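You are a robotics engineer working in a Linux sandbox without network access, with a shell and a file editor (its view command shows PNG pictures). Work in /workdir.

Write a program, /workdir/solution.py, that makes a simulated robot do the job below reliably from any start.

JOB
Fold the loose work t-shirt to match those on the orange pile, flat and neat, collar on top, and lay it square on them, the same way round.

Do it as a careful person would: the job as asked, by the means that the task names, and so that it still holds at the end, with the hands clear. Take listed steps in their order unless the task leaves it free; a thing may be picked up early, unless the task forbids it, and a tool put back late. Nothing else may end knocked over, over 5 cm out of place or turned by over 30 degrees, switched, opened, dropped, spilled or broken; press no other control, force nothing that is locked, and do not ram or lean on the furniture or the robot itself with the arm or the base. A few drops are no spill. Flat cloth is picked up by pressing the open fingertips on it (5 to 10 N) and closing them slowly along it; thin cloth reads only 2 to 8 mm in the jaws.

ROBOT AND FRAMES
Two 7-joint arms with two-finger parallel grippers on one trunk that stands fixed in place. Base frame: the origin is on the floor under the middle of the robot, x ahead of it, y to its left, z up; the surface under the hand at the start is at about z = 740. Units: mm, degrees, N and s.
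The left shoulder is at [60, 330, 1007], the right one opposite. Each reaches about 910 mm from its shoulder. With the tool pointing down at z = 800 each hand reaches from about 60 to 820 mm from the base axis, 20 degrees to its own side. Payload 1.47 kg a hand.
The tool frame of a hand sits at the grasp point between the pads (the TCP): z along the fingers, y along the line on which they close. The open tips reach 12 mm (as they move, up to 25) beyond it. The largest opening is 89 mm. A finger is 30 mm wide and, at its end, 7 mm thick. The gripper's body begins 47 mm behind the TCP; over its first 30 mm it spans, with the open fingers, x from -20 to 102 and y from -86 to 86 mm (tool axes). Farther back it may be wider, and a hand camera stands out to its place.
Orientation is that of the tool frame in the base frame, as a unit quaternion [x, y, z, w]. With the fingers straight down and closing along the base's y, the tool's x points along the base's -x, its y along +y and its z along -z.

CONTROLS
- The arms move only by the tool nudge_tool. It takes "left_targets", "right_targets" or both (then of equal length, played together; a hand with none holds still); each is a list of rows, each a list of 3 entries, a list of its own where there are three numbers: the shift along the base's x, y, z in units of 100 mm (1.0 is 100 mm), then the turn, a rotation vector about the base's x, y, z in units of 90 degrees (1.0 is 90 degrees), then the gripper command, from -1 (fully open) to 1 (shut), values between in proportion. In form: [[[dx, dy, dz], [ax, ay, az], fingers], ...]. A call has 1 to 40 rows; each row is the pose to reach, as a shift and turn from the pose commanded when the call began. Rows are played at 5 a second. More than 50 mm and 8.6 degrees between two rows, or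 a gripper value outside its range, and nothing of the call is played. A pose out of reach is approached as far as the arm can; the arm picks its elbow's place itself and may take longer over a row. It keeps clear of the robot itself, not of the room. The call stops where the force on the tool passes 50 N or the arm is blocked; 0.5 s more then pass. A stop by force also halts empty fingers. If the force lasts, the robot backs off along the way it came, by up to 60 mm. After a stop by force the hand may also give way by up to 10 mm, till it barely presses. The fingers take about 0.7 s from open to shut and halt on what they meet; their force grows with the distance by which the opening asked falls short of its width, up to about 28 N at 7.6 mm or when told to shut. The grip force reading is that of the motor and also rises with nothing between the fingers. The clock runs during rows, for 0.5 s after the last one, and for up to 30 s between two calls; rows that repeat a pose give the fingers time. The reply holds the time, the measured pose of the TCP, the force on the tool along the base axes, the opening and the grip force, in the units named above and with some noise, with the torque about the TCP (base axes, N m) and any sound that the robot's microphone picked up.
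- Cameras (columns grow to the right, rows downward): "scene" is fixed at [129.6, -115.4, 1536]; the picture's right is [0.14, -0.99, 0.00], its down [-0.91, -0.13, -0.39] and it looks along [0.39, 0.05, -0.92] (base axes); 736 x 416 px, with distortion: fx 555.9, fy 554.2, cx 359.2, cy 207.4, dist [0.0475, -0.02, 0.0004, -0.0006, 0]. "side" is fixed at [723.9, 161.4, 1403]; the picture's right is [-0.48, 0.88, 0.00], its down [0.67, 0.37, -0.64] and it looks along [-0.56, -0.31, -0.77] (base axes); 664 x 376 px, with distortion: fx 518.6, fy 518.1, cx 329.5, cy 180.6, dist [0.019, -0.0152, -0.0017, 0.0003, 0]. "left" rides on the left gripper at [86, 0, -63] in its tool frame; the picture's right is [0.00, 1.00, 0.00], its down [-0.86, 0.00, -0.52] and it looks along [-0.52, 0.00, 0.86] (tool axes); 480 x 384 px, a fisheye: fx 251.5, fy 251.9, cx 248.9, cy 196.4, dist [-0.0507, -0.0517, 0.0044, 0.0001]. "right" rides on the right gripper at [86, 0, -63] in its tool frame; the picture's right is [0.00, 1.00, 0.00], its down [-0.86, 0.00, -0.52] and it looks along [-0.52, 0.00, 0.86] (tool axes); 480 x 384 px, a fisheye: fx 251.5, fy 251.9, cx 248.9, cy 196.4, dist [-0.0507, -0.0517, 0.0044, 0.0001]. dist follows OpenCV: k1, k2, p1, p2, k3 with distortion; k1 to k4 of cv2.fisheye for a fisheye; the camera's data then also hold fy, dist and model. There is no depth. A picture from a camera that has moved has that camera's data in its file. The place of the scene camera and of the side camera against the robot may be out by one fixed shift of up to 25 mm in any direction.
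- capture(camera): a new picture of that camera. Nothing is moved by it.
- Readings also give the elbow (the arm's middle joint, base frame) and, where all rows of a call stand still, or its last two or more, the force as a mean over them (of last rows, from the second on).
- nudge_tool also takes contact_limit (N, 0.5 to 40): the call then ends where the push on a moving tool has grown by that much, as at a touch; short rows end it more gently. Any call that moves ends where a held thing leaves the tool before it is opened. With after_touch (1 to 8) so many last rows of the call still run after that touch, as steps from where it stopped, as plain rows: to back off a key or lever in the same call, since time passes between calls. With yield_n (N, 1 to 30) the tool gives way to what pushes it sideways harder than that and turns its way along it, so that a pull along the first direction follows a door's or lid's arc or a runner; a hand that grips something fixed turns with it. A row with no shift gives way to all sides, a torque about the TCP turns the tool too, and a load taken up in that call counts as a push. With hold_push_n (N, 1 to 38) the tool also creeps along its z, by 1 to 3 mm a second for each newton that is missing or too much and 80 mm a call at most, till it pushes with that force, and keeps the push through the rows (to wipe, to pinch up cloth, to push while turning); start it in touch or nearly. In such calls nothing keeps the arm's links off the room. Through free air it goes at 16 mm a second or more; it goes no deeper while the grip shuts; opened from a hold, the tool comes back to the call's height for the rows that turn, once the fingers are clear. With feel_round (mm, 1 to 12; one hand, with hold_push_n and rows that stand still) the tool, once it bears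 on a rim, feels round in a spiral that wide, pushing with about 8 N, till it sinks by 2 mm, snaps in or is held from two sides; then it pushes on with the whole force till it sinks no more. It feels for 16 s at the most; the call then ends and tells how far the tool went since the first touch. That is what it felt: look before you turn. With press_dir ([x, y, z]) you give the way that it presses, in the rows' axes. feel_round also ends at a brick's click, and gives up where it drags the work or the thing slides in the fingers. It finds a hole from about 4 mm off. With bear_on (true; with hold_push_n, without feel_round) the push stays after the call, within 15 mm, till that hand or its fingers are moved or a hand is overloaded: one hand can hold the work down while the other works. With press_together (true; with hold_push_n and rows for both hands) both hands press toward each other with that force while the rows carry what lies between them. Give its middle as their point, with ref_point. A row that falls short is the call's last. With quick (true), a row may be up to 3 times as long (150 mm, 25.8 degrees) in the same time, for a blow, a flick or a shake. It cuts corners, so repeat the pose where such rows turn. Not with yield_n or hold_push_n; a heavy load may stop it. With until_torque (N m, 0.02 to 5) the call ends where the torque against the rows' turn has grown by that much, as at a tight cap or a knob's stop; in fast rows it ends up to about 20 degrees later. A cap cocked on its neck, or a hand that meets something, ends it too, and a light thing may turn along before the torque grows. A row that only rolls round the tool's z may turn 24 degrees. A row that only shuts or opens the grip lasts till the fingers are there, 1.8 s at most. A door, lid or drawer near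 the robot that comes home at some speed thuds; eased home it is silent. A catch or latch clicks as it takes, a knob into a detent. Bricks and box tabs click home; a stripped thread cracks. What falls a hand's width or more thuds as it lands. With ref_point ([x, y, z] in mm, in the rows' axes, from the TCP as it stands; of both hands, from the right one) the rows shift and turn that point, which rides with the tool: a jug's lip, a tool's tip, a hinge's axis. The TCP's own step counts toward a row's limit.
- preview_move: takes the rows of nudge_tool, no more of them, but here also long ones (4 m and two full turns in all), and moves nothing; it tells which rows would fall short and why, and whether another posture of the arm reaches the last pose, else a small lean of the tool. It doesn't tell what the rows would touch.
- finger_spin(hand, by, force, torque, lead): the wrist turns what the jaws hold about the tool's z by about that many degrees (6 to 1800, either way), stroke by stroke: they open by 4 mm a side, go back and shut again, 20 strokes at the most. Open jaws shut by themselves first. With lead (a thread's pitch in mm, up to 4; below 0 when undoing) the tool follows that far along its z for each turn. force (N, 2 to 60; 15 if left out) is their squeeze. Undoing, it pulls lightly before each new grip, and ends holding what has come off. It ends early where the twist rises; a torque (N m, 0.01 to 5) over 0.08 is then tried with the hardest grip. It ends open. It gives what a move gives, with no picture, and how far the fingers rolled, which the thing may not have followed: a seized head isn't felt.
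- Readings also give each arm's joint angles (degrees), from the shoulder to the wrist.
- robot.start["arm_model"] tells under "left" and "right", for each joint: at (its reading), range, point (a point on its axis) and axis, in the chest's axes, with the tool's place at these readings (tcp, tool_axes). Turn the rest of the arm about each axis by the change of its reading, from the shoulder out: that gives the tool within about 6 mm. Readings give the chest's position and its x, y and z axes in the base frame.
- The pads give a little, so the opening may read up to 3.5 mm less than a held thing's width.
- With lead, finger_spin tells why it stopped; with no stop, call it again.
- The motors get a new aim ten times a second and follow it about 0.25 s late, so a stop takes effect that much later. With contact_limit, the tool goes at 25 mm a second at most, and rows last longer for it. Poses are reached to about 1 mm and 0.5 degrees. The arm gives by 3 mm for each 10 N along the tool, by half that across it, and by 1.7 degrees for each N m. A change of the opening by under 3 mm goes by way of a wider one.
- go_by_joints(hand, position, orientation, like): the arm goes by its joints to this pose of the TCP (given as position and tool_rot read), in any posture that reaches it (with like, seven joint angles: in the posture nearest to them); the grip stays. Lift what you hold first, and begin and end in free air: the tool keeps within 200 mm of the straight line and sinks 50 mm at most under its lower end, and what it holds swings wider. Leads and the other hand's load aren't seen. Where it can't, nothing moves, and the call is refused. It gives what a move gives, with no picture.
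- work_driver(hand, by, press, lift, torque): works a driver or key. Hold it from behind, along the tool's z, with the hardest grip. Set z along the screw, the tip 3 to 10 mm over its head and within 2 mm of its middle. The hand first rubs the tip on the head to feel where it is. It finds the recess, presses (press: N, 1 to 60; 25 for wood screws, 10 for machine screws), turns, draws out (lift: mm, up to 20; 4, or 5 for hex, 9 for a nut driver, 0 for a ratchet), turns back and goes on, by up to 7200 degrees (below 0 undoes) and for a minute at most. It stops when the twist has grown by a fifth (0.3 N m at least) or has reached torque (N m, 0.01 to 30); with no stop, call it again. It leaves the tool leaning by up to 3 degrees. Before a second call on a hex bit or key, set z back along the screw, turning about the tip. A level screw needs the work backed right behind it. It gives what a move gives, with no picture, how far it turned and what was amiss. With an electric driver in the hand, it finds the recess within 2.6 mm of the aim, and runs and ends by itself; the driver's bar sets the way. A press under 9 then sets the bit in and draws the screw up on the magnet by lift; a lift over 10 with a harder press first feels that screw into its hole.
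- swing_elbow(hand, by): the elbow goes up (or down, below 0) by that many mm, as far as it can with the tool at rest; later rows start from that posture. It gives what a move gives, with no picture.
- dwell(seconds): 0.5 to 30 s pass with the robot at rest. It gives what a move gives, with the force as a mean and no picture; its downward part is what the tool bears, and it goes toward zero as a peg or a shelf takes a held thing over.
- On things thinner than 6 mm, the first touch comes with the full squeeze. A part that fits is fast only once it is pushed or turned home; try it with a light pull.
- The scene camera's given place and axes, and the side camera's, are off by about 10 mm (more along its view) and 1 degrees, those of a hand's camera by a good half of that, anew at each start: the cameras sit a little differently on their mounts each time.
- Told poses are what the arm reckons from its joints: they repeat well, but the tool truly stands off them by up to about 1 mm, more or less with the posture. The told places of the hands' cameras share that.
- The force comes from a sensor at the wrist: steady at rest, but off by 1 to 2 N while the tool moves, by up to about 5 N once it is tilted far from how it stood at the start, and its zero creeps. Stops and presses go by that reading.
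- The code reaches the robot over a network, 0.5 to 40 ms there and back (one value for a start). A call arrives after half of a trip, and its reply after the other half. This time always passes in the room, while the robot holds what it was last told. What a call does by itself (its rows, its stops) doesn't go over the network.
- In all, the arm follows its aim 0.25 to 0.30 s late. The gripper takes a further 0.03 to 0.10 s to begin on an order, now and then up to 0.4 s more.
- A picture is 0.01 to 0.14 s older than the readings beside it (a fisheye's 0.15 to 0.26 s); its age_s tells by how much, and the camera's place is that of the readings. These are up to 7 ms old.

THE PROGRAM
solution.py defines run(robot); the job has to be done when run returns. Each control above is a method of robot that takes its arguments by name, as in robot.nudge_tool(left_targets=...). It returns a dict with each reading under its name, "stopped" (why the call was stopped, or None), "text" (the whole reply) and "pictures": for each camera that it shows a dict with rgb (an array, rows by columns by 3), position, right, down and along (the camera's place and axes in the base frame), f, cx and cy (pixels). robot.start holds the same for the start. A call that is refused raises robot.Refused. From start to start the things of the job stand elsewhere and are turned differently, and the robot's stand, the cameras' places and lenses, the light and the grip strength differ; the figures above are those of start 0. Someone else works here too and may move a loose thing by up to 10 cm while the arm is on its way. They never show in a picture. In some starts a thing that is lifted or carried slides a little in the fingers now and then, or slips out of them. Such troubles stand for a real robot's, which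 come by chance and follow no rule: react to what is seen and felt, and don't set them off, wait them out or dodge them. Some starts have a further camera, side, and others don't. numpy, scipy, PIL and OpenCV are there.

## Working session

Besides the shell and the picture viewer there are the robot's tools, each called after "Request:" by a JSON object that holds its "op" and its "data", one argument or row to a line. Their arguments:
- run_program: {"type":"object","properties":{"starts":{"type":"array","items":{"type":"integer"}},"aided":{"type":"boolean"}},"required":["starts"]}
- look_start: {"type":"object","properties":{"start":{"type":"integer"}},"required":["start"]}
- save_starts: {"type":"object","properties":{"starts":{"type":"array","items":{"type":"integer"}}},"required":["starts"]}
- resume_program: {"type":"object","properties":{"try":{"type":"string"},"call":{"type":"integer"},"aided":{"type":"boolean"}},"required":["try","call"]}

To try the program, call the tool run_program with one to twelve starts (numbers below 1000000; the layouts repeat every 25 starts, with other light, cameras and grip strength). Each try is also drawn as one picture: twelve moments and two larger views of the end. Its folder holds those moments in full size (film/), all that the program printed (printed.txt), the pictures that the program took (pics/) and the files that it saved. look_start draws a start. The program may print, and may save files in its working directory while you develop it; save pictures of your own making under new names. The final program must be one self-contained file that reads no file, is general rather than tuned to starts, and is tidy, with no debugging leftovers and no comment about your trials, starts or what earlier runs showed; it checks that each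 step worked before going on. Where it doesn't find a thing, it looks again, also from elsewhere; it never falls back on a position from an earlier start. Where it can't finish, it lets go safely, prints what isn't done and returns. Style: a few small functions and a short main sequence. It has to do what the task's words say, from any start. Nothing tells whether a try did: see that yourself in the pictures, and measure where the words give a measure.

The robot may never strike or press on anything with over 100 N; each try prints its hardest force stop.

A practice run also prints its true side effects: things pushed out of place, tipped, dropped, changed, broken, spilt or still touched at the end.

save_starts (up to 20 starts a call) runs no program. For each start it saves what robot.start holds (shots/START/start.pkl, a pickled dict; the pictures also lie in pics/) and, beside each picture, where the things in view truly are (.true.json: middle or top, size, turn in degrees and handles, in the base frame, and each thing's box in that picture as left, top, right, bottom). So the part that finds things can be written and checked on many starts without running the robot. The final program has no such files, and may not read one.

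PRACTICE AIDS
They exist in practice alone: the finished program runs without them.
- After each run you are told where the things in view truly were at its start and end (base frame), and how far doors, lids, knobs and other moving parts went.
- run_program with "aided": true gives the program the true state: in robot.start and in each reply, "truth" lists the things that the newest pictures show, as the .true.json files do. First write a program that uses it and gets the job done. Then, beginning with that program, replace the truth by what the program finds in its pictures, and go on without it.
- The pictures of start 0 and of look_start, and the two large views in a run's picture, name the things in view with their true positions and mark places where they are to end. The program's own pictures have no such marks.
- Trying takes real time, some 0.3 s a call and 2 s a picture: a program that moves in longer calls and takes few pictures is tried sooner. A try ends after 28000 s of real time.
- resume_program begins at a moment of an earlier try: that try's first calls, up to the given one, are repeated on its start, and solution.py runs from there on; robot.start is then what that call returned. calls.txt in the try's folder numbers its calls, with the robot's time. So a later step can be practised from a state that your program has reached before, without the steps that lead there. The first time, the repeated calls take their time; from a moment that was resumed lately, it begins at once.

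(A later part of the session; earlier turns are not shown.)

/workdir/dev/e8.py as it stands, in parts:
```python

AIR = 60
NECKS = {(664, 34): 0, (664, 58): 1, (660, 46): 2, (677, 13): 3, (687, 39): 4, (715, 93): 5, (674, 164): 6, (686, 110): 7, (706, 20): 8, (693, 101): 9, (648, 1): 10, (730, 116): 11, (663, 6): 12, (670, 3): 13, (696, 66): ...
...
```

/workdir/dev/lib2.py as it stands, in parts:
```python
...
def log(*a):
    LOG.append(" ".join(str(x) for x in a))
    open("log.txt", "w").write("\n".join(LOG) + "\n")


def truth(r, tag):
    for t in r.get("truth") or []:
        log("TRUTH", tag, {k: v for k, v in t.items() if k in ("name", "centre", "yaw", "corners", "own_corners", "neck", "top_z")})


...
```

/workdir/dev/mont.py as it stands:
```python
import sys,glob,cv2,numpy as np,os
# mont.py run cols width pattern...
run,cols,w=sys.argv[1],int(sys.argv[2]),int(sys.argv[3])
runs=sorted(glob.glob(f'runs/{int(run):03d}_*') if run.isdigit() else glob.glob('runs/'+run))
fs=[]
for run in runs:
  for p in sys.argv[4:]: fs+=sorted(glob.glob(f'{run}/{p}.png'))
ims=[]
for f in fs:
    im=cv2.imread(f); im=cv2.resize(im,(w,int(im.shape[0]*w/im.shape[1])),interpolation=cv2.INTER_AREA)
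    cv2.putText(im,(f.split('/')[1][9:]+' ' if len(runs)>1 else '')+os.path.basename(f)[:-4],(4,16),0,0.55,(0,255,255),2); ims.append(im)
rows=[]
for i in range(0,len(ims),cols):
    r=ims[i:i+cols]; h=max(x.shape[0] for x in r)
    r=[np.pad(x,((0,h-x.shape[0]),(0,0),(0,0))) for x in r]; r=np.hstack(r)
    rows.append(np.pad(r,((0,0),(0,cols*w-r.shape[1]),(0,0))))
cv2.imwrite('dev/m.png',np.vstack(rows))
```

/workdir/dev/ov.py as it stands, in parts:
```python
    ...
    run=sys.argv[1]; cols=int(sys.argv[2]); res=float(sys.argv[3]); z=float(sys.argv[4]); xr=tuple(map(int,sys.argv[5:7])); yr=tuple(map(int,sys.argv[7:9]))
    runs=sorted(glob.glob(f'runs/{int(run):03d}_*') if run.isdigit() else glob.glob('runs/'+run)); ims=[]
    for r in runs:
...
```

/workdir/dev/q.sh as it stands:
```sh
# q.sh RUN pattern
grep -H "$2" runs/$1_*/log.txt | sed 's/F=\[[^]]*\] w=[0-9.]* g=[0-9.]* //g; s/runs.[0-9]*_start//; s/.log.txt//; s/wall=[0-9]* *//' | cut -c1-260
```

Request:
{"op": "run_program", "data": {
  "starts": [0,1,4,6,11,16,19,22],
  "aided": true
}}

```text
start 0: the program ran to its end; ended at 100 s after 56 calls; force stops 0; side effects: none; picture: runs/015_start0/film.png
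truly, at the start (base frame, mm): loose work t-shirt middle [455.0, 51.0, 744.0], its own corners (two of the hem, then the upper outer ends) [[474.0, 364.0, 747.0], [642.0, -100.0, 746.0], [534.0, -328.0, 741.0], [531.0, 395.0, 741.0]], the middle of its top edge [664.0, 34.0, 742.0], 64% lying open
truly, at the end (base frame, mm): loose work t-shirt middle [455.0, 51.0, 744.0], its own corners (two of the hem, then the upper outer ends) [[474.0, 365.0, 747.0], [642.0, -100.0, 746.0], [532.0, -320.0, 742.0], [531.0, 395.0, 741.0]], the middle of its top edge [664.0, 34.0, 742.0], 64% lying open; folded orange t-shirt middle [429.0, -574.0, 789.0], turned -87.0 degrees; folded orange t-shirt middle [438.0, -571.0, 769.0], turned -86.0 degrees; folded orange t-shirt middle [443.0, -572.0, 749.0], turned -87.0 degrees

start 1: the program ran to its end; ended at 104 s after 56 calls; force stops 0; side effects: none; picture: runs/015_start1/film.png
truly, at the start (base frame, mm): loose work t-shirt middle [454.0, 44.0, 744.0], its own corners (two of the hem, then the upper outer ends) [[427.0, 357.0, 747.0], [662.0, -78.0, 746.0], [589.0, -320.0, 741.0], [478.0, 396.0, 741.0]], the middle of its top edge [664.0, 58.0, 742.0], 64% lying open
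truly, at the end (base frame, mm): loose work t-shirt middle [483.0, -115.0, 744.0], its own corners (two of the hem, then the upper outer ends) [[446.0, 195.0, 747.0], [693.0, -232.0, 746.0], [618.0, -422.0, 748.0], [496.0, 236.0, 741.0]], the middle of its top edge [691.0, -96.0, 742.0], 62% lying open; folded orange t-shirt middle [529.0, -582.0, 789.0], turned -79.0 degrees; folded orange t-shirt middle [537.0, -581.0, 769.0], turned -78.0 degrees; folded orange t-shirt middle [541.0, -580.0, 749.0], turned -80.0 degrees

start 4: the program ran to its end; ended at 105 s after 56 calls; force stops 0; side effects: none; picture: runs/015_start4/film.png
truly, at the start (base frame, mm): loose work t-shirt middle [478.0, 41.0, 744.0], its own corners (two of the hem, then the upper outer ends) [[474.0, 355.0, 747.0], [676.0, -96.0, 746.0], [584.0, -332.0, 741.0], [529.0, 390.0, 741.0]], the middle of its top edge [687.0, 39.0, 742.0], 64% lying open
truly, at the end (base frame, mm): loose work t-shirt middle [456.0, -197.0, 745.0], its own corners (two of the hem, then the upper outer ends) [[451.0, 112.0, 747.0], [652.0, -340.0, 747.0], [571.0, -475.0, 747.0], [506.0, 147.0, 741.0]], the middle of its top edge [665.0, -204.0, 742.0], 59% lying open; folded orange t-shirt middle [460.0, -600.0, 789.0], turned -97.0 degrees; folded orange t-shirt middle [469.0, -613.0, 769.0], turned -95.0 degrees; folded orange t-shirt middle [473.0, -618.0, 749.0], turned -97.0 degrees

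start 6: the program ran to its end; ended at 94 s after 56 calls; force stops 0; side effects: none; picture: runs/015_start6/film.png
truly, at the start (base frame, mm): loose work t-shirt middle [465.0, 151.0, 744.0], its own corners (two of the hem, then the upper outer ends) [[439.0, 464.0, 747.0], [671.0, 28.0, 746.0], [596.0, -213.0, 741.0], [492.0, 503.0, 741.0]], the middle of its top edge [674.0, 164.0, 742.0], 64% lying open
truly, at the end (base frame, mm): loose work t-shirt middle [484.0, 36.0, 744.0], its own corners (two of the hem, then the upper outer ends) [[481.0, 349.0, 747.0], [681.0, -102.0, 746.0], [589.0, -330.0, 743.0], [535.0, 384.0, 741.0]], the middle of its top edge [693.0, 33.0, 742.0], 63% lying open; folded orange t-shirt middle [512.0, -468.0, 789.0], turned -93.0 degrees; folded orange t-shirt middle [522.0, -474.0, 769.0], turned -93.0 degrees; folded orange t-shirt middle [525.0, -478.0, 749.0], turned -95.0 degrees

start 11: the program ran to its end; ended at 98 s after 56 calls; force stops 0; side effects: none; picture: runs/015_start11/film.png
truly, at the start (base frame, mm): loose work t-shirt middle [520.0, 122.0, 744.0], its own corners (two of the hem, then the upper outer ends) [[524.0, 436.0, 747.0], [715.0, -19.0, 746.0], [618.0, -253.0, 741.0], [579.0, 470.0, 741.0]], the middle of its top edge [730.0, 116.0, 742.0], 64% lying open
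truly, at the end (base frame, mm): loose work t-shirt middle [512.0, -109.0, 745.0], its own corners (two of the hem, then the upper outer ends) [[535.0, 194.0, 747.0], [693.0, -269.0, 746.0], [601.0, -366.0, 748.0], [592.0, 224.0, 741.0]], the middle of its top edge [718.0, -138.0, 742.0], 57% lying open; folded orange t-shirt middle [549.0, -497.0, 789.0], turned -94.0 degrees; folded orange t-shirt middle [559.0, -506.0, 769.0], turned -92.0 degrees; folded orange t-shirt middle [562.0, -509.0, 749.0], turned -94.0 degrees

start 16: the program ran to its end; ended at 101 s after 56 calls; force stops 0; side effects: none; picture: runs/015_start16/film.png
truly, at the start (base frame, mm): loose work t-shirt middle [426.0, 75.0, 744.0], its own corners (two of the hem, then the upper outer ends) [[456.0, 388.0, 747.0], [607.0, -83.0, 746.0], [491.0, -307.0, 741.0], [514.0, 417.0, 741.0]], the middle of its top edge [633.0, 50.0, 742.0], 64% lying open
truly, at the end (base frame, mm): loose work t-shirt middle [438.0, -143.0, 745.0], its own corners (two of the hem, then the upper outer ends) [[520.0, 156.0, 747.0], [588.0, -334.0, 747.0], [471.0, -431.0, 751.0], [583.0, 174.0, 741.0]], the middle of its top edge [635.0, -208.0, 742.0], 59% lying open; folded orange t-shirt middle [495.0, -573.0, 789.0], turned -94.0 degrees; folded orange t-shirt middle [506.0, -579.0, 769.0], turned -93.0 degrees; folded orange t-shirt middle [509.0, -581.0, 749.0], turned -94.0 degrees

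start 19: the program ran to its end; ended at 100 s after 56 calls; force stops 0; side effects: none; picture: runs/015_start19/film.png
truly, at the start (base frame, mm): loose work t-shirt middle [486.0, 44.0, 744.0], its own corners (two of the hem, then the upper outer ends) [[508.0, 357.0, 746.0], [672.0, -109.0, 746.0], [562.0, -336.0, 741.0], [565.0, 388.0, 741.0]], the middle of its top edge [695.0, 25.0, 742.0], 64% lying open
truly, at the end (base frame, mm): loose work t-shirt middle [512.0, -119.0, 744.0], its own corners (two of the hem, then the upper outer ends) [[521.0, 193.0, 747.0], [703.0, -266.0, 746.0], [583.0, -439.0, 747.0], [577.0, 226.0, 741.0]], the middle of its top edge [720.0, -132.0, 742.0], 61% lying open; folded orange t-shirt middle [539.0, -584.0, 789.0], turned -82.0 degrees; folded orange t-shirt middle [547.0, -580.0, 769.0], turned -82.0 degrees; folded orange t-shirt middle [551.0, -579.0, 749.0], turned -83.0 degrees

start 22: the program ran to its end; ended at 108 s after 56 calls; force stops 0; side effects: none; picture: runs/015_start22/film.png
truly, at the start (base frame, mm): loose work t-shirt middle [458.0, -18.0, 744.0], its own corners (two of the hem, then the upper outer ends) [[469.0, 296.0, 747.0], [648.0, -165.0, 746.0], [545.0, -396.0, 741.0], [526.0, 328.0, 741.0]], the middle of its top edge [667.0, -31.0, 742.0], 64% lying open
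truly, at the end (base frame, mm): loose work t-shirt middle [439.0, -283.0, 746.0], its own corners (two of the hem, then the upper outer ends) [[457.0, 18.0, 747.0], [623.0, -441.0, 746.0], [532.0, -536.0, 748.0], [514.0, 50.0, 741.0]], the middle of its top edge [646.0, -308.0, 742.0], 56% lying open; folded orange t-shirt middle [422.0, -662.0, 789.0], turned -97.0 degrees; folded orange t-shirt middle [431.0, -675.0, 769.0], turned -96.0 degrees; folded orange t-shirt middle [434.0, -678.0, 749.0], turned -97.0 degrees
```

```bash
cd /workdir; for d in runs/015_*; do echo "== ${d:9} $(grep '^by' $d/log.txt)"; grep -A12 Traceback $d/log.txt | grep -v '\^\|File' | sed -n '3,4p' | cut -c1-150; grep Refused $d/log.txt; grep -A1 TROUBLE $d/log.txt | cut -c1-300; done; bash dev/q.sh 015 '^rolled\|^laid\|^over pile\|^pushed'
```

```text
== start0 by 120
== start1 by 155
== start11 by 215
== start16 by 220
== start19 by 150
== start22 by 255
== start4 by 225
== start6 by 115
0:rolled t=23.9 | l p=[585, 413, 841] q=[-1, 23, -9, 108, 4, 54, -13] | r p=[329, 412, 840] q=[65, 61, 12, 52, -20, 46, 82]
0:pushed t=48.0 | l p=[460, 236, 1155] q=[28, -4, -15, 89, 1, 103, -167] | r p=[430, -616, 758] q=[-46, 23, 6, 125, 4, 36, -136]
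0:over pile t=72.1 | l p=[235, -330, 1241] q=[40, 31, 55, 55, -18, 69, -3] | r p=[250, -588, 1247] q=[42, -43, -45, 83, -32, 126, -108]
0:laid t=76.5 | l p=[542, -313, 897] q=[36, 62, 37, 50, -37, 48, -20] | r p=[566, -566, 900] q=[98, -50, -104, 96, -47, 76, -90]
0:pushed t=96.6 | l p=[450, 250, 1076] q=[-29, -20, 34, 115, 11, 81, -59] | r p=[418, -420, 758] q=[18, 8, -29, 152, -6, 20, -100]
1:rolled t=25.4 | l p=[582, 323, 840] q=[6, 22, -5, 110, 2, 53, -2] | r p=[329, 328, 841] q=[58, 58, 24, 53, -26, 70, 81]
1:pushed t=50.0 | l p=[457, 146, 1155] q=[32, 2, -9, 83, 4, 103, -157] | r p=[535, -586, 758] q=[-42, 34, 13, 108, -4, 44, -131]
1:over pile t=72.7 | l p=[291, -337, 1241] q=[47, 29, 37, 54, -12, 64, 0] | r p=[353, -591, 1246] q=[67, -36, -62, 70, -34, 124, -115]
1:laid t=77.7 | l p=[593, -269, 897] q=[36, 58, 23, 54, -24, 44, -19] | r p=[660, -514, 900] q=[121, -60, -108, 74, -51, 84, -96]
1:pushed t=99.7 | l p=[451, 250, 1075] q=[-10, -17, 19, 116, 5, 80, -53] | r p=[497, -430, 758] q=[1, 18, -12, 136, -4, 25, -111]
11:rolled t=24.0 | l p=[550, 283, 841] q=[10, 16, -5, 118, 2, 50, 2] | r p=[360, 289, 841] q=[52, 54, 24, 62, -24, 68, 78]
11:pushed t=47.0 | l p=[456, 106, 1155] q=[28, 5, 0, 79, 4, 103, -152] | r p=[550, -438, 759] q=[-21, 26, 7, 120, 5, 34, -103]
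11:over pile t=67.2 | l p=[394, -142, 1247] q=[39, 19, 23, 52, -6, 93, -37] | r p=[378, -376, 1246] q=[26, -22, -24, 89, -5, 111, -84]
11:laid t=72.2 | l p=[696, -167, 896] q=[29, 58, 16, 54, -13, 40, -53] | r p=[686, -402, 901] q=[13, 38, -30, 78, 23, 69, -105]
11:pushed t=93.3 | l p=[450, 250, 1075] q=[2, -16, 8, 116, 2, 80, -51] | r p=[561, -338, 758] q=[6, 26, -6, 121, -6, 34, -79]
16:rolled t=24.7 | l p=[554, 413, 840] q=[1, 18, -11, 115, 3, 51, -13] | r p=[361, 409, 839] q=[61, 63, 17, 51, -26, 44, 82]
16:pushed t=47.2 | l p=[461, 236, 1155] q=[30, -4, -17, 89, 1, 102, -167] | r p=[494, -510, 758] q=[-29, 22, 5, 127, 8, 33, -112]
16:over pile t=70.5 | l p=[354, -195, 1244] q=[20, 29, 70, 54, -32, 91, -24] | r p=[323, -446, 1246] q=[14, -28, -24, 93, -8, 114, -92]
16:laid t=75.3 | l p=[633, -235, 898] q=[23, 67, 50, 49, -50, 52, -37] | r p=[605, -485, 900] q=[11, 26, -34, 98, 21, 62, -112]
16:pushed t=96.1 | l p=[450, 250, 1075] q=[-92, 37, 124, 114, -30, 89, -21] | r p=[509, -415, 759] q=[-5, 19, -4, 132, -8, 29, -84]
19:rolled t=23.7 | l p=[552, 321, 840] q=[8, 16, -7, 118, 2, 50, -2] | r p=[361, 327, 841] q=[58, 58, 18, 52, -21, 66, 77]
19:pushed t=46.9 | l p=[457, 146, 1156] q=[32, 2, -9, 83, 3, 103, -157] | r p=[552, -590, 758] q=[-41, 36, 13, 103, -5, 46, -129]
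19:over pile t=70.5 | l p=[312, -338, 1239] q=[36, 36, 60, 54, -34, 65, 5] | r p=[369, -591, 1245] q=[12, 0, -54, 69, 3, 115, -144]
19:laid t=74.6 | l p=[584, -280, 898] q=[29, 65, 46, 50, -48, 51, -12] | r p=[647, -526, 900] q=[8, 41, -40, 79, 29, 73, -138]
19:pushed t=96.1 | l p=[450, 250, 1075] q=[-44, -24, 45, 115, 17, 83, -64] | r p=[514, -429, 758] q=[-4, 20, -7, 132, -7, 26, -107]
22:rolled t=25.8 | l p=[552, 343, 841] q=[-26, 18, 26, 117, -10, 51, 4] | r p=[361, 345, 841] q=[57, 60, 22, 52, -26, 63, 79]
22:pushed t=51.2 | l p=[458, 167, 1155] q=[33, 0, -12, 85, 3, 103, -159] | r p=[431, -560, 758] q=[-40, 18, 6, 133, 6, 32, -123]
22:over pile t=76.5 | l p=[279, -260, 1243] q=[31, 31, 66, 52, -28, 86, -13] | r p=[259, -498, 1246] q=[44, -48, -34, 92, -26, 126, -82]
22:laid t=80.8 | l p=[579, -288, 896] q=[28, 66, 48, 51, -49, 49, -28] | r p=[566, -524, 900] q=[98, -48, -102, 102, -46, 73, -77]
22:pushed t=104.2 | l p=[450, 249, 1076] q=[-92, 36, 124, 113, -29, 89, -22] | r p=[438, -500, 758] q=[-6, 14, -16, 142, -5, 23, -102]
4:rolled t=25.0 | l p=[569, 413, 840] q=[1, 20, -11, 112, 4, 52, -13] | r p=[346, 411, 838] q=[62, 62, 16, 51, -24, 45, 82]
4:pushed t=48.3 | l p=[460, 236, 1154] q=[26, -4, -14, 89, 1, 103, -167] | r p=[467, -534, 758] q=[-34, 20, 5, 130, 7, 33, -118]
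4:over pile t=72.5 | l p=[313, -228, 1244] q=[28, 30, 65, 52, -29, 90, -17] | r p=[293, -480, 1246] q=[36, -39, -35, 92, -19, 119, -87]
4:laid t=77.0 | l p=[615, -254, 897] q=[24, 66, 49, 52, -50, 49, -31] | r p=[602, -507, 899] q=[113, -39, -119, 96, -32, 67, -83]
4:pushed t=100.7 | l p=[451, 251, 1075] q=[-93, 36, 124, 114, -29, 88, -22] | r p=[477, -445, 758] q=[-20, 16, 6, 137, -16, 27, -85]
6:rolled t=23.8 | l p=[566, 342, 841] q=[-12, 19, 12, 114, -5, 52, 1] | r p=[346, 346, 842] q=[61, 58, 15, 53, -19, 63, 77]
6:pushed t=44.4 | l p=[458, 166, 1154] q=[33, 0, -12, 85, 3, 103, -159] | r p=[515, -513, 758] q=[-27, 25, 3, 121, 8, 36, -118]
6:over pile t=65.6 | l p=[339, -217, 1244] q=[26, 30, 65, 52, -30, 90, -16] | r p=[338, -470, 1246] q=[36, -30, -38, 88, -15, 116, -94]
6:laid t=69.9 | l p=[642, -223, 897] q=[22, 64, 47, 52, -48, 50, -30] | r p=[646, -475, 900] q=[21, 40, -50, 86, 36, 71, -124]
6:pushed t=90.8 | l p=[450, 248, 1075] q=[-94, 34, 125, 114, -28, 88, -23] | r p=[519, -313, 759] q=[-11, 21, 15, 130, -21, 32, -68]
```

```bash
cd /workdir; sed -i 's/^AIR = 60/AIR = 0/' dev/e8.py; cat dev/lib2.py dev/see.py dev/e8.py > solution.py
```

```text
(no output)
```

Request:
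{"op": "run_program", "data": {
  "starts": [0,1,2,3,4,5,6,7,11,16,19,22],
  "aided": true
}}

```text
start 0: the program ran to its end; ended at 177 s after 80 calls; force stops 0; side effects: crew tee is still touched; picture: runs/016_start0/film.png
truly, at the start (base frame, mm): loose work t-shirt middle [455.0, 51.0, 744.0], its own corners (two of the hem, then the upper outer ends) [[474.0, 364.0, 747.0], [642.0, -100.0, 746.0], [534.0, -328.0, 741.0], [531.0, 395.0, 741.0]], the middle of its top edge [664.0, 34.0, 742.0], 64% lying open
truly, at the end (base frame, mm): loose work t-shirt middle [369.0, -510.0, 792.0], its own corners (two of the hem, then the upper outer ends) [[311.0, -308.0, 742.0], [216.0, -347.0, 742.0], [393.0, -641.0, 801.0], [369.0, -447.0, 793.0]], the middle of its top edge [611.0, -551.0, 800.0], 40% lying open; folded orange t-shirt middle [435.0, -580.0, 789.0], turned -83.0 degrees; folded orange t-shirt middle [443.0, -573.0, 769.0], turned -82.0 degrees; folded orange t-shirt middle [447.0, -569.0, 749.0], turned -83.0 degrees

start 1: the program ran to its end; ended at 174 s after 80 calls; force stops 0; side effects: none; picture: runs/016_start1/film.png
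truly, at the start (base frame, mm): loose work t-shirt middle [454.0, 44.0, 744.0], its own corners (two of the hem, then the upper outer ends) [[427.0, 357.0, 747.0], [662.0, -78.0, 746.0], [589.0, -320.0, 741.0], [478.0, 396.0, 741.0]], the middle of its top edge [664.0, 58.0, 742.0], 64% lying open
truly, at the end (base frame, mm): loose work t-shirt middle [487.0, -572.0, 802.0], its own corners (two of the hem, then the upper outer ends) [[458.0, -409.0, 742.0], [416.0, -443.0, 742.0], [555.0, -713.0, 811.0], [474.0, -489.0, 800.0]], the middle of its top edge [640.0, -701.0, 796.0], 23% lying open; folded orange t-shirt middle [555.0, -580.0, 789.0], turned -67.0 degrees; folded orange t-shirt middle [562.0, -590.0, 769.0], turned -66.0 degrees; folded orange t-shirt middle [566.0, -589.0, 749.0], turned -68.0 degrees

start 2: the program ran to its end; ended at 86 s after 36 calls; force stops 0; side effects: none; picture: runs/016_start2/film.png
truly, at the start (base frame, mm): loose work t-shirt middle [451.0, 65.0, 744.0], its own corners (two of the hem, then the upper outer ends) [[474.0, 378.0, 747.0], [637.0, -88.0, 746.0], [526.0, -315.0, 741.0], [531.0, 409.0, 741.0]], the middle of its top edge [660.0, 46.0, 742.0], 64% lying open
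truly, at the end (base frame, mm): loose work t-shirt middle [452.0, 199.0, 755.0], its own corners (two of the hem, then the upper outer ends) [[503.0, 170.0, 741.0], [390.0, 151.0, 741.0], [448.0, 106.0, 759.0], [432.0, 115.0, 763.0]], the middle of its top edge [444.0, 19.0, 742.0], 30% lying open
crashed

start 3: the program ran to its end; ended at 166 s after 80 calls; force stops 0; side effects: none; picture: runs/016_start3/film.png
truly, at the start (base frame, mm): loose work t-shirt middle [468.0, 4.0, 744.0], its own corners (two of the hem, then the upper outer ends) [[448.0, 318.0, 747.0], [672.0, -122.0, 746.0], [593.0, -362.0, 741.0], [501.0, 356.0, 741.0]], the middle of its top edge [677.0, 13.0, 742.0], 64% lying open
truly, at the end (base frame, mm): loose work t-shirt middle [380.0, -559.0, 783.0], its own corners (two of the hem, then the upper outer ends) [[431.0, -290.0, 742.0], [313.0, -515.0, 771.0], [472.0, -803.0, 741.0], [352.0, -398.0, 754.0]], the middle of its top edge [601.0, -568.0, 800.0], 42% lying open; folded orange t-shirt middle [434.0, -632.0, 789.0], turned -78.0 degrees; folded orange t-shirt middle [442.0, -634.0, 769.0], turned -76.0 degrees

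start 4: the program ran to its end; ended at 167 s after 80 calls; force stops 0; side effects: crew tee is still touched; picture: runs/016_start4/film.png
truly, at the start (base frame, mm): loose work t-shirt middle [478.0, 41.0, 744.0], its own corners (two of the hem, then the upper outer ends) [[474.0, 355.0, 747.0], [676.0, -96.0, 746.0], [584.0, -332.0, 741.0], [529.0, 390.0, 741.0]], the middle of its top edge [687.0, 39.0, 742.0], 64% lying open
truly, at the end (base frame, mm): loose work t-shirt middle [397.0, -537.0, 794.0], its own corners (two of the hem, then the upper outer ends) [[349.0, -273.0, 742.0], [225.0, -386.0, 742.0], [491.0, -681.0, 800.0], [415.0, -492.0, 800.0]], the middle of its top edge [642.0, -619.0, 800.0], 45% lying open; folded orange t-shirt middle [461.0, -605.0, 789.0], turned -95.0 degrees; folded orange t-shirt middle [472.0, -609.0, 769.0], turned -95.0 degrees; folded orange t-shirt middle [475.0, -610.0, 749.0], turned -96.0 degrees

start 5: the program ran to its end; ended at 170 s after 80 calls; force stops 0; side effects: none; picture: runs/016_start5/film.png
truly, at the start (base frame, mm): loose work t-shirt middle [509.0, 132.0, 744.0], its own corners (two of the hem, then the upper outer ends) [[560.0, 442.0, 747.0], [680.0, -38.0, 746.0], [548.0, -254.0, 741.0], [620.0, 467.0, 741.0]], the middle of its top edge [715.0, 93.0, 742.0], 64% lying open
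truly, at the end (base frame, mm): loose work t-shirt middle [491.0, -485.0, 786.0], its own corners (two of the hem, then the upper outer ends) [[457.0, -331.0, 742.0], [379.0, -350.0, 742.0], [504.0, -655.0, 809.0], [513.0, -408.0, 741.0]], the middle of its top edge [721.0, -530.0, 801.0], 40% lying open; folded orange t-shirt middle [550.0, -549.0, 789.0], turned -87.0 degrees

start 6: the program ran to its end; ended at 175 s after 80 calls; force stops 1, the hardest at 50 N; side effects: none; picture: runs/016_start6/film.png
truly, at the start (base frame, mm): loose work t-shirt middle [465.0, 151.0, 744.0], its own corners (two of the hem, then the upper outer ends) [[439.0, 464.0, 747.0], [671.0, 28.0, 746.0], [596.0, -213.0, 741.0], [492.0, 503.0, 741.0]], the middle of its top edge [674.0, 164.0, 742.0], 64% lying open
truly, at the end (base frame, mm): loose work t-shirt middle [468.0, -409.0, 788.0], its own corners (two of the hem, then the upper outer ends) [[390.0, -235.0, 741.0], [347.0, -322.0, 741.0], [529.0, -516.0, 800.0], [479.0, -324.0, 741.0]], the middle of its top edge [704.0, -453.0, 800.0], 37% lying open; folded orange t-shirt middle [530.0, -475.0, 789.0], turned -86.0 degrees; folded orange t-shirt middle [539.0, -473.0, 769.0], turned -85.0 degrees; folded orange t-shirt middle [544.0, -474.0, 749.0], turned -86.0 degrees

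start 7: the program ran to its end; ended at 168 s after 80 calls; force stops 0; side effects: none; picture: runs/016_start7/film.png
truly, at the start (base frame, mm): loose work t-shirt middle [483.0, 162.0, 744.0], its own corners (two of the hem, then the upper outer ends) [[555.0, 467.0, 747.0], [642.0, -19.0, 746.0], [497.0, -226.0, 741.0], [616.0, 488.0, 741.0]], the middle of its top edge [686.0, 110.0, 742.0], 63% lying open
truly, at the end (base frame, mm): loose work t-shirt middle [462.0, -432.0, 776.0], its own corners (two of the hem, then the upper outer ends) [[546.0, -225.0, 748.0], [338.0, -436.0, 742.0], [506.0, -739.0, 741.0], [564.0, -236.0, 744.0]], the middle of its top edge [685.0, -502.0, 801.0], 49% lying open; folded orange t-shirt middle [513.0, -500.0, 789.0], turned -96.0 degrees; folded orange t-shirt middle [522.0, -510.0, 769.0], turned -95.0 degrees; folded orange t-shirt middle [526.0, -511.0, 749.0], turned -96.0 degrees

start 11: the program ran to its end; ended at 168 s after 80 calls; force stops 0; side effects: none; picture: runs/016_start11/film.png
truly, at the start (base frame, mm): loose work t-shirt middle [520.0, 122.0, 744.0], its own corners (two of the hem, then the upper outer ends) [[524.0, 436.0, 747.0], [715.0, -19.0, 746.0], [618.0, -253.0, 741.0], [579.0, 470.0, 741.0]], the middle of its top edge [730.0, 116.0, 742.0], 64% lying open
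truly, at the end (base frame, mm): loose work t-shirt middle [483.0, -439.0, 778.0], its own corners (two of the hem, then the upper outer ends) [[489.0, -145.0, 742.0], [379.0, -385.0, 748.0], [554.0, -642.0, 741.0], [598.0, -272.0, 742.0]], the middle of its top edge [717.0, -535.0, 802.0], 49% lying open; folded orange t-shirt middle [548.0, -493.0, 789.0], turned -96.0 degrees

start 16: the program ran to its end; ended at 185 s after 80 calls; force stops 0; side effects: crew tee is still touched; picture: runs/016_start16/film.png
truly, at the start (base frame, mm): loose work t-shirt middle [426.0, 75.0, 744.0], its own corners (two of the hem, then the upper outer ends) [[456.0, 388.0, 747.0], [607.0, -83.0, 746.0], [491.0, -307.0, 741.0], [514.0, 417.0, 741.0]], the middle of its top edge [633.0, 50.0, 742.0], 64% lying open
truly, at the end (base frame, mm): loose work t-shirt middle [407.0, -516.0, 793.0], its own corners (two of the hem, then the upper outer ends) [[345.0, -278.0, 742.0], [247.0, -354.0, 741.0], [431.0, -625.0, 821.0], [463.0, -516.0, 800.0]], the middle of its top edge [626.0, -594.0, 800.0], 43% lying open; folded orange t-shirt middle [480.0, -572.0, 789.0], turned -100.0 degrees; folded orange t-shirt middle [489.0, -580.0, 769.0], turned -99.0 degrees; folded orange t-shirt middle [492.0, -578.0, 749.0], turned -100.0 degrees

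start 19: the program ran to its end; ended at 169 s after 80 calls; force stops 0; side effects: none; picture: runs/016_start19/film.png
truly, at the start (base frame, mm): loose work t-shirt middle [486.0, 44.0, 744.0], its own corners (two of the hem, then the upper outer ends) [[508.0, 357.0, 746.0], [672.0, -109.0, 746.0], [562.0, -336.0, 741.0], [565.0, 388.0, 741.0]], the middle of its top edge [695.0, 25.0, 742.0], 64% lying open
truly, at the end (base frame, mm): loose work t-shirt middle [497.0, -535.0, 800.0], its own corners (two of the hem, then the upper outer ends) [[440.0, -332.0, 741.0], [386.0, -427.0, 751.0], [575.0, -638.0, 803.0], [531.0, -548.0, 805.0]], the middle of its top edge [678.0, -553.0, 800.0], 31% lying open; folded orange t-shirt middle [559.0, -584.0, 789.0], turned -74.0 degrees; folded orange t-shirt middle [566.0, -586.0, 769.0], turned -72.0 degrees; folded orange t-shirt middle [570.0, -581.0, 749.0], turned -74.0 degrees

start 22: the program ran to its end; ended at 170 s after 80 calls; force stops 0; side effects: none; picture: runs/016_start22/film.png
truly, at the start (base frame, mm): loose work t-shirt middle [458.0, -18.0, 744.0], its own corners (two of the hem, then the upper outer ends) [[469.0, 296.0, 747.0], [648.0, -165.0, 746.0], [545.0, -396.0, 741.0], [526.0, 328.0, 741.0]], the middle of its top edge [667.0, -31.0, 742.0], 64% lying open
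truly, at the end (base frame, mm): loose work t-shirt middle [388.0, -576.0, 793.0], its own corners (two of the hem, then the upper outer ends) [[399.0, -406.0, 745.0], [307.0, -451.0, 742.0], [456.0, -750.0, 800.0], [371.0, -519.0, 800.0]], the middle of its top edge [617.0, -636.0, 801.0], 33% lying open; folded orange t-shirt middle [436.0, -667.0, 789.0], turned -91.0 degrees
```

```bash
cd /workdir; cat > dev/pk.py <<'E'
# pk.py RUN tag : truth of the loose shirt in its own frame (s from collar tips line toward the fold, l lateral)
import sys,glob,ast,numpy as np
run=sys.argv[1]
for d in sorted(glob.glob(f'runs/{int(run):03d}_*'),key=lambda d:int(d.split('start')[1])):
    L=open(d+'/log.txt').read().split('\n')
    print(d[5:],*[l for l in L if l.startswith('layout')])
    for tag in sys.argv[2:]:
        seen=[np.mean(ast.literal_eval(l[l.index('['):]),0) for l in L if l.startswith(tag+' seen')]
        ts=[ast.literal_eval(l[l.index('{'):]) for l in L if l.startswith('TRUTH '+tag) and 'loose' in l]
        for S,t in zip(seen,ts):
            a=np.radians(S[2]); f=np.array([np.cos(a),np.sin(a)]); lf=np.array([-f[1],f[0]]); o=S[:2]+f*S[3]/2
            F=lambda c:'(%4d %4d %2d)'%(-(np.array(c[:2])-o)@f,(np.array(c[:2])-o)@lf,c[2]-741)
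            print('  %-7s'%tag,np.round(S,1).tolist(),'neck',F(t['neck']),'own',*map(F,t['own_corners']),'top',t['top_z']-741)
E
python dev/pk.py 16 strip packet; ls runs/016_start1/pics | grep png | tr '\n' ' '; python dev/ov.py 16 6 1.7 750 240 700 -170 470 left:5
```

```text
016_start0 layout 0 ('low', 18, 14, 22, 50, 7)
  strip   [447.3, 52.4, -91.6, 707.0, 286.8, -1.4] neck (  19    4  1) own ( 692   57  0) ( 682  -61  0) ( 129   53  4) ( 166  -76  0) top 20.0
  packet  [455.0, 260.6, -91.2, 377.7, 300.8, -2.7] neck (  18    4  1) own ( 264   51  0) ( 265  -57  0) ( 133   53  4) ( 155  -57  0) top 42.0
016_start1 layout 1 ('mid', 18, 14, 22, 50, 7)
  strip   [449.7, 45.6, -92.3, 696.4, 294.2, -2.4] neck (  18    6  1) own ( 694   72  1) ( 683  -77  1) ( 134   56  4) ( 163  -60  0) top 22.0
  packet  [456.0, 162.6, -93.6, 379.0, 320.2, 2.2] neck (  22    9  1) own ( 196   52  1) ( 177  -77  0) ( 123   33 15) ( 135    2  7) top 39.0
016_start2 layout 2 ('mid2', 18, 14, 22, 50, 7)
  strip   [448.6, 48.7, -90.4, 716.6, 294.2, -1.4] neck (  25   -4  1) own ( 694   65  1) ( 689  -67  0) ( 139   54  4) ( 174  -68  0) top 23.0
016_start3 layout 3 ('hang', 18, 14, 22, 50, 7)
  strip   [446.6, 43.8, -92.1, 699.9, 284.2, -2.0] neck (  20    9  1) own ( 691   85  1) ( 684  -74  1) ( 136   65  4) ( 162  -69  0) top 34.0
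  packet  [454.4, 119.4, -90.0, 380.0, 349.8, 18.9] neck (  20    8  1) own (  52  165  6) (  82 -163  1) (  91  -34 14) ( 109   29 14) top 38.0
016_start4 layout 4 ('low', 35, 22, 22, 64, 7)
  strip   [449.2, 50.7, -92.5, 704.5, 284.5, -1.7] neck (  19    9  1) own ( 694   83  1) ( 679  -88  0) ( 133   61  4) ( 162  -70  0) top 31.0
  packet  [458.1, 257.1, -92.0, 378.8, 298.2, -3.9] neck (  19    5  1) own ( 285   79  1) ( 266  -78  0) ( 133   57  4) ( 157  -62  0) top 45.0
016_start5 layout 5 ('mid', 35, 22, 22, 64, 7)
  strip   [448.2, 48.0, -91.2, 705.3, 290.4, -2.8] neck (  20    2  1) own ( 694   93  1) ( 687  -71  1) ( 133   57  4) ( 170  -67  0) top 33.0
  packet  [457.4, 166.2, -89.1, 374.8, 320.6, 6.2] neck (  20   -4  1) own ( 180   88  0) ( 176  -71  0) ( 120   22 19) ( 120   -2  4) top 46.0
016_start6 layout 6 ('mid2', 35, 22, 22, 64, 10)
  strip   [443.8, 46.5, -91.0, 675.4, 271.8, -2.4] neck (  12    1  1) own ( 669  113  1) ( 672  -66  1) ( 119   53  4) ( 201  -48  0) top 34.0
  packet  [446.3, 191.6, -92.2, 371.2, 296.7, 4.6] neck (  15    4  1) own ( 160  109  0) ( 141  -64  0) ( 110   42 17) ( 127  -33 10) top 42.0
016_start7 layout 7 ('hang', 35, 22, 22, 64, 10)
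  strip   [445.2, 45.8, -91.8, 709.0, 285.0, -1.3] neck (  23    8  1) own ( 697   51  1) ( 689  -73  0) ( 135   62  4) ( 165  -76  0) top 21.0
  packet  [445.6, 120.0, -89.8, 381.4, 397.2, 30.1] neck (  22    2  1) own (  58  135  1) (  85 -184  0) (  69 -113  4) (  59  102 12) top 42.0
016_start11 layout 11 ('hang', 50, 22, 30, 64, 10)
  strip   [453.4, 43.6, -92.2, 682.1, 280.8, -1.6] neck (  14    3  1) own ( 689   70  1) ( 678  -70  0) ( 129   62  4) ( 167  -57  0) top 22.0
  packet  [465.4, 122.0, -90.0, 381.2, 346.6, 21.2] neck (  21  -33  1) own ( 104  157  1) (  98 -103  6) ( 132  -24 13) (  79   66  0) top 38.0
016_start16 layout 16 ('low', 50, 45, 22, 56, 10)
  strip   [450.4, 45.9, -93.1, 679.0, 277.4, -2.4] neck (   9   11  1) own ( 684   57  1) ( 671  -74  0) ( 124   62  4) ( 155  -67  0) top 20.0
  packet  [462.0, 258.1, -95.3, 374.4, 285.2, -3.4] neck (  12    7  1) own ( 267   52  0) ( 255  -66  0) ( 133   61  4) ( 147  -57  0) top 39.0
016_start19 layout 19 ('mid', 50, 45, 22, 56, 10)
  strip   [449.6, 47.1, -92.4, 685.0, 282.1, -3.4] neck (  11    6  1) own ( 686   73  1) ( 673  -82  0) ( 121   61  4) ( 157  -74  0) top 22.0
  packet  [455.6, 166.8, -93.8, 375.8, 306.6, 7.0] neck (  16   -7  1) own ( 218   64  1) ( 182  -70  0) ( 117   38  9) ( 146  -22  0) top 49.0
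016_start22 layout 22 ('mid2', 50, 22, 30, 64, 10)
  strip   [451.8, 46.8, -92.3, 708.3, 293.4, -3.0] neck (  23    4  1) own ( 698   70  1) ( 689  -79  1) ( 136   61  4) ( 169  -65  0) top 24.0
  packet  [453.6, 174.1, -95.0, 372.8, 305.5, 2.4] neck (  24    3  1) own ( 162   66  0) ( 138  -70  0) ( 110   -7 13) ( 125   50 21) top 38.0
000_left.png 000_right.png 000_scene.png 000_side.png 004_right.png 029_left.png 032_left.png 041_left.png 051_left.png 054_left.png 063_right.png 071_left.png 072_right.png 074_side.png 075_left.png 076_right.png 079_side.png 080_left.png 082_left.png 083_right.png 090_right.png 092_right.png 101_right.png 
```

View /workdir/dev/m.png

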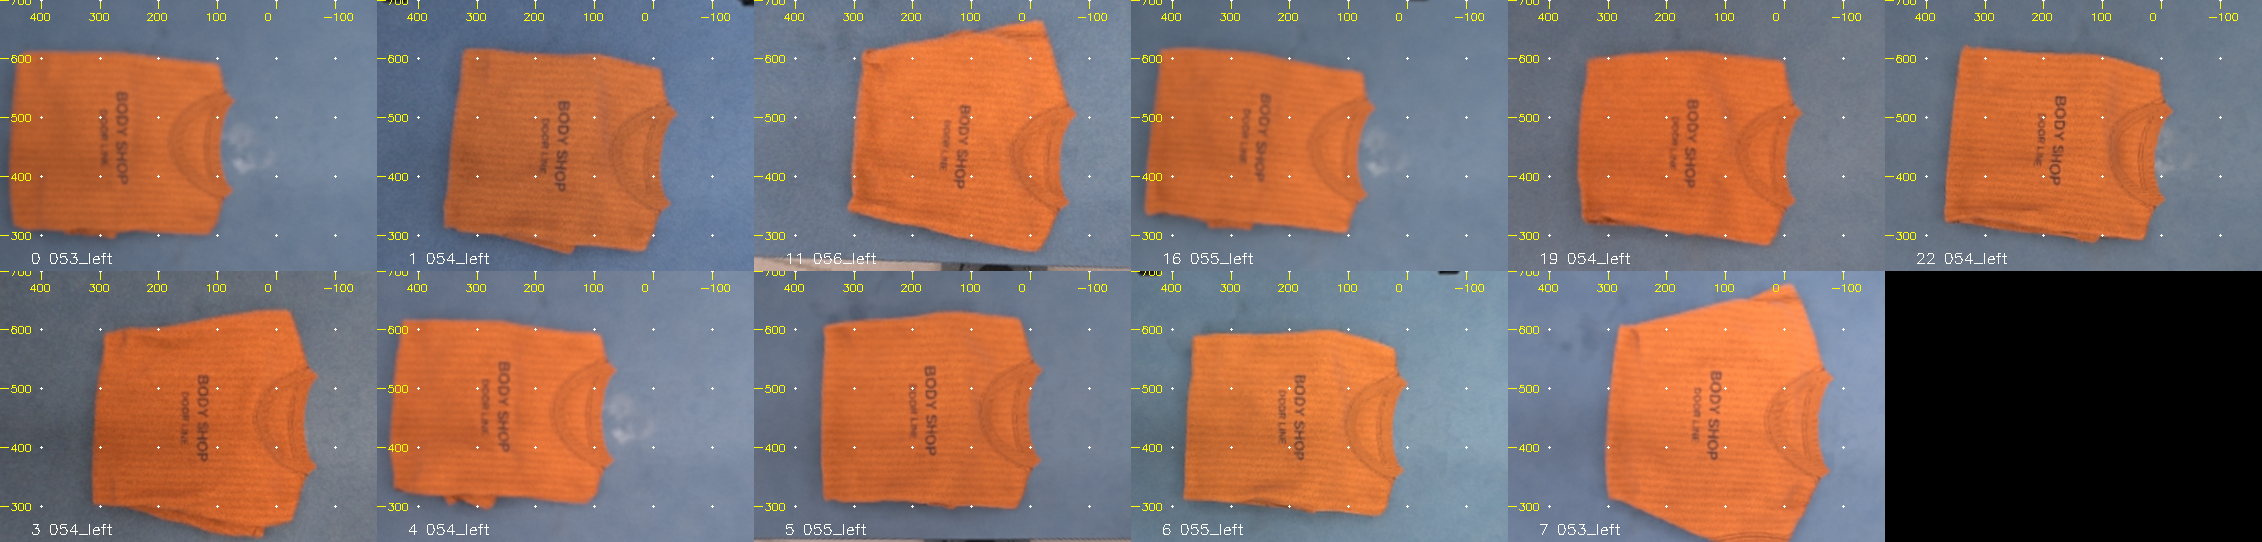

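```bash
cd /workdir; for s in 0 4 16 1 5 19 2 6 22 3 7 11; do echo "== $s $(grep layout runs/016_start$s/log.txt)"; grep '^lifted\|^rolled' runs/016_start$s/log.txt | sed 's/F=\[[^]]*\]//g; s/q=\[[^]]*\]//g' | cut -c1-150;  grep 'TRUTH \(lifted\|packet\).*loose' runs/016_start$s/log.txt | sed 's/.*own_corners//; s/\.0//g'; done; grep -h -A12 Traceback runs/016_start2/log.txt | tail -8; grep -A1 TROUBLE runs/016_*/log.txt | cut -c1-420; python dev/mont.py 016_start0 4 480 'pics/04*_left' 'film/0[3-6]*'
```

```text
== 0 layout 0 ('low', 18, 14, 22, 50, 7)
lifted t=80.6 wall=753  | l p=[572, 16, 951]  w=4.8 g=16.7  | r p=[318, 18, 952]  w=4.4 g=28.0 
rolled t=84.8 wall=826  | l p=[585, 415, 780]  w=4.8 g=17.2  | r p=[327, 413, 779]  w=4.4 g=27.4 
': [[501, 107, 742], [390, 98, 742], [502, -84, 745], [389, -48, 741]], 'neck': [451, -208, 742]}
': [[508, 335, 741], [399, 338, 741], [507, 204, 745], [397, 228, 741]], 'neck': [456, 90, 742]}
== 4 layout 4 ('low', 35, 22, 22, 64, 7)
lifted t=79.5 wall=706  | l p=[555, 14, 951]  w=6.0 g=19.8  | r p=[337, 20, 952]  w=4.0 g=27.3 
rolled t=82.9 wall=752  | l p=[574, 413, 782]  w=6.0 g=19.7  | r p=[353, 412, 780]  w=4.0 g=27.1 
': [[534, 110, 742], [366, 99, 741], [505, -83, 745], [382, -47, 741]], 'neck': [455, -204, 742]}
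': [[541, 350, 742], [382, 337, 741], [514, 199, 745], [394, 227, 741]], 'neck': [458, 87, 742]}
== 16 layout 16 ('low', 50, 45, 22, 56, 10)
lifted t=92.5 wall=801  | l p=[538, 22, 951]  w=4.0 g=28.6  | r p=[358, 29, 951]  w=7.7 g=12.7 
rolled t=96.0 wall=846  | l p=[562, 420, 782]  w=4.0 g=28.0  | r p=[375, 420, 780]  w=7.7 g=12.0 
': [[509, 100, 742], [380, 89, 742], [505, -86, 745], [386, -46, 743]], 'neck': [440, -209, 742]}
': [[522, 333, 741], [402, 332, 741], [518, 199, 745], [401, 224, 741]], 'neck': [453, 84, 742]}
== 1 layout 1 ('mid', 18, 14, 22, 50, 7)
lifted t=84.7 wall=735  | l p=[575, -47, 1001]  w=7.2 g=2.8  | r p=[314, -40, 1001]  w=4.5 g=25.0 
rolled t=88.0 wall=777  | l p=[592, 321, 781]  w=7.2 g=3.3  | r p=[330, 331, 782]  w=4.5 g=24.9 
': [[506, -20, 742], [372, -33, 742], [477, -105, 749], [448, -82, 744]], 'neck': [447, -222, 742]}
': [[509, 166, 742], [378, 155, 741], [485, 95, 756], [455, 109, 748]], 'neck': [455, -5, 742]}
== 5 layout 5 ('mid', 35, 22, 22, 64, 7)
lifted t=79.7 wall=657  | l p=[556, -46, 1001]  w=6.4 g=10.4  | r p=[333, -45, 1001]  w=6.0 g=11.7 
rolled t=83.0 wall=703  | l p=[566, 322, 781]  w=6.8 g=10.5  | r p=[341, 325, 783]  w=6.4 g=12.4 
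': [[539, -25, 742], [380, -36, 742], [474, -100, 754], [452, -93, 741]], 'neck': [449, -223, 742]}
': [[546, 161, 741], [386, 154, 741], [481, 100, 760], [456, 99, 745]], 'neck': [455, -1, 742]}
== 19 layout 19 ('mid', 50, 45, 22, 56, 10)
lifted t=79.6 wall=702  | l p=[538, -39, 1001]  w=2.7 g=20.8  | r p=[352, -34, 1001]  w=3.7 g=22.3 
rolled t=83.0 wall=741  | l p=[554, 329, 781]  w=2.7 g=20.4  | r p=[367, 334, 781]  w=3.7 g=23.0 
': [[514, 6, 742], [374, -30, 741], [470, -118, 745], [418, -62, 741]], 'neck': [413, -231, 742]}
': [[522, 193, 742], [385, 166, 741], [489, 94, 750], [430, 127, 741]], 'neck': [437, -4, 742]}
== 2 layout 2 ('mid2', 18, 14, 22, 50, 7)
lifted t=77.1 wall=713  | l p=[575, -51, 1021]  w=7.3 g=5.0  | r p=[316, -52, 1022]  w=5.0 g=28.3 
rolled t=80.8 wall=759  | l p=[584, 340, 782]  w=7.3 g=5.6  | r p=[318, 339, 781]  w=5.0 g=27.7 
': [[503, 1, 742], [392, -15, 742], [453, -92, 760], [438, -82, 755]], 'neck': [439, -192, 742]}
== 6 layout 6 ('mid2', 35, 22, 22, 64, 10)
lifted t=83.3 wall=712  | l p=[544, -32, 1021]  w=7.8 g=6.8  | r p=[338, -33, 1022]  w=7.8 g=17.2 
rolled t=87.1 wall=755  | l p=[552, 356, 781]  w=7.8 g=6.5  | r p=[344, 357, 784]  w=8.1 g=18.5 
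': [[550, 16, 742], [377, 2, 741], [475, -54, 749], [412, -23, 754]], 'neck': [435, -184, 742]}
': [[555, 162, 741], [380, 150, 741], [486, 115, 758], [411, 135, 751]], 'neck': [444, 21, 742]}
== 22 layout 22 ('mid2', 50, 22, 30, 64, 10)
lifted t=80.4 wall=755  | l p=[544, -52, 1020]  w=4.4 g=27.9  | r p=[348, -46, 1022]  w=7.3 g=25.9 
rolled t=84.1 wall=803  | l p=[563, 337, 782]  w=4.4 g=27.9  | r p=[363, 342, 781]  w=7.3 g=26.2 
': [[507, -23, 742], [367, -32, 742], [433, -103, 753], [485, -74, 758]], 'neck': [434, -192, 742]}
': [[518, 144, 741], [379, 133, 741], [440, 99, 754], [499, 109, 762]], 'neck': [443, 13, 742]}
== 3 layout 3 ('hang', 18, 14, 22, 50, 7)
lifted t=81.7 wall=735  | l p=[555, -162, 1129]  w=6.4 g=5.2  | r p=[311, -164, 1132]  w=3.2 g=19.6 
rolled t=86.2 wall=783  | l p=[583, 278, 781]  w=6.4 g=5.4  | r p=[328, 288, 782]  w=3.2 g=20.1 
': [[607, -158, 785], [306, -153, 792], [401, -190, 830], [476, -172, 834]], 'neck': [455, -200, 764]}
': [[620, -18, 747], [291, 12, 742], [420, 21, 755], [484, 39, 755]], 'neck': [463, -50, 742]}
== 7 layout 7 ('hang', 35, 22, 22, 64, 10)
lifted t=78.6 wall=682  | l p=[539, -165, 1130]  w=2.7 g=27.4  | r p=[328, -169, 1132]  w=8.0 g=4.2 
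rolled t=83.0 wall=733  | l p=[562, 277, 780]  w=2.7 g=28.1  | r p=[342, 285, 781]  w=8.0 g=4.3 
': [[568, -148, 784], [272, -121, 790], [335, -174, 809], [549, -177, 815]], 'neck': [452, -190, 774]}
': [[582, -12, 742], [261, 14, 741], [332, -2, 745], [549, -11, 753]], 'neck': [449, -48, 742]}
== 11 layout 11 ('hang', 50, 22, 30, 64, 10)
lifted t=77.9 wall=576  | l p=[529, -154, 1130]  w=3.6 g=27.9  | r p=[352, -156, 1132]  w=4.3 g=28.2 
rolled t=82.2 wall=628  | l p=[556, 288, 781]  w=3.6 g=28.2  | r p=[370, 295, 781]  w=4.3 g=28.1 
': [[595, -102, 799], [367, -140, 812], [417, -149, 837], [527, -148, 816]], 'neck': [429, -176, 762]}
': [[623, 36, 742], [362, 30, 747], [441, 64, 754], [532, 11, 741]], 'neck': [432, -47, 742]}
    S = survey(A, c, "packet")
  File "solution.py", line 303, in survey
    A.home("right", pose((400, -400), 1050, -180)); A.home("left", viewpoint(c + [70, 0], 1130, 180, 8))
    ~~~~~~^^^^^^^^^^^^^^^^^^^^^^^^^^^^^^^^^^^^^^^^
  File "solution.py", line 105, in home
    self.last = self.robot.go_by_joints(hand=h, position=tcp.tolist(), orientation=rot.as_quat().tolist(), like=[turn, -10, 0, 105, 0, 85, SIDE[h] * p[3] - 180 + turn])
                ~~~~~~~~~~~~~~~~~~~~~~~^^^^^^^^^^^^^^^^^^^^^^^^^^^^^^^^^^^^^^^^^^^^^^^^^^^^^^^^^^^^^^^^^^^^^^^^^^^^^^^^^^^^^^^^^^^^^^^^^^^^^^^^^^^^^^^^^^^^^^^^^^^^^^^^^
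runs/016_start1/log.txt:TROUBLE: stopped in row 5 (left hand): the held thing left the tool; the commanded pose is now the measured one []
runs/016_start1/log.txt-hanging t=134.6 wall=958 stopped in row 5 (left hand): the held thing left the tool; the commanded pose is now the measured one | l p=[587, 26, 845] F=[0.9, 1.7, 2.1] w=0.0 g=18.5 q=[14, 38, 20, 85, -12, 63, -147] | r p=[308, 41, 848] F=[0.7, 1.1, 3.5] w=3.5 g=23.3 q=[58, 4, -1, 134, -6, 39, 65]
--
runs/016_start6/log.txt:TROUBLE: stopped in row 16 (right hand): the force on the tool passed its limit at 50 N (the readings are from after the stop); the commanded pose is now the measured one []
runs/016_start6/log.txt-hang t=38.3 wall=358 stopped in row 16 (right hand): the force on the tool passed its limit at 50 N (the readings are from after the stop); the commanded pose is now the measured one | l p=[368, 292, 1134] F=[-0.2, 1.2, -0.7] w=3.3 g=3.8 q=[34, -38, -31, 122, 7, 88, 25] | r p=[436, -159, 1079] F=[0.2, 2.7, -0.9] w=4.1 g=27.6 q=[18, -12, 5, 112, 1, 81, 86]
--
runs/016_start7/log.txt:TROUBLE: stopped in row 5 (right hand): the held thing left the tool; the commanded pose is now the measured one []
runs/016_start7/log.txt-TRUTH end {'name': 'loose work t-shirt', 'centre': [462.0, -432.0, 776.0], 'corners': [[239.0, -421.0, 753.0], [483.0, -750.0, 742.0], [701.0, -582.0, 800.0], [532.0, -195.0, 745.0]], 'top_z': 832.0, 'own_corners': [[546.0, -225.0, 748.0], [338.0, -436.0, 742.0], [506.0, -739.0, 741.0], [564.0, -236.0, 744.0]], 'neck': [685.0, -502.0, 801.0]}
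```

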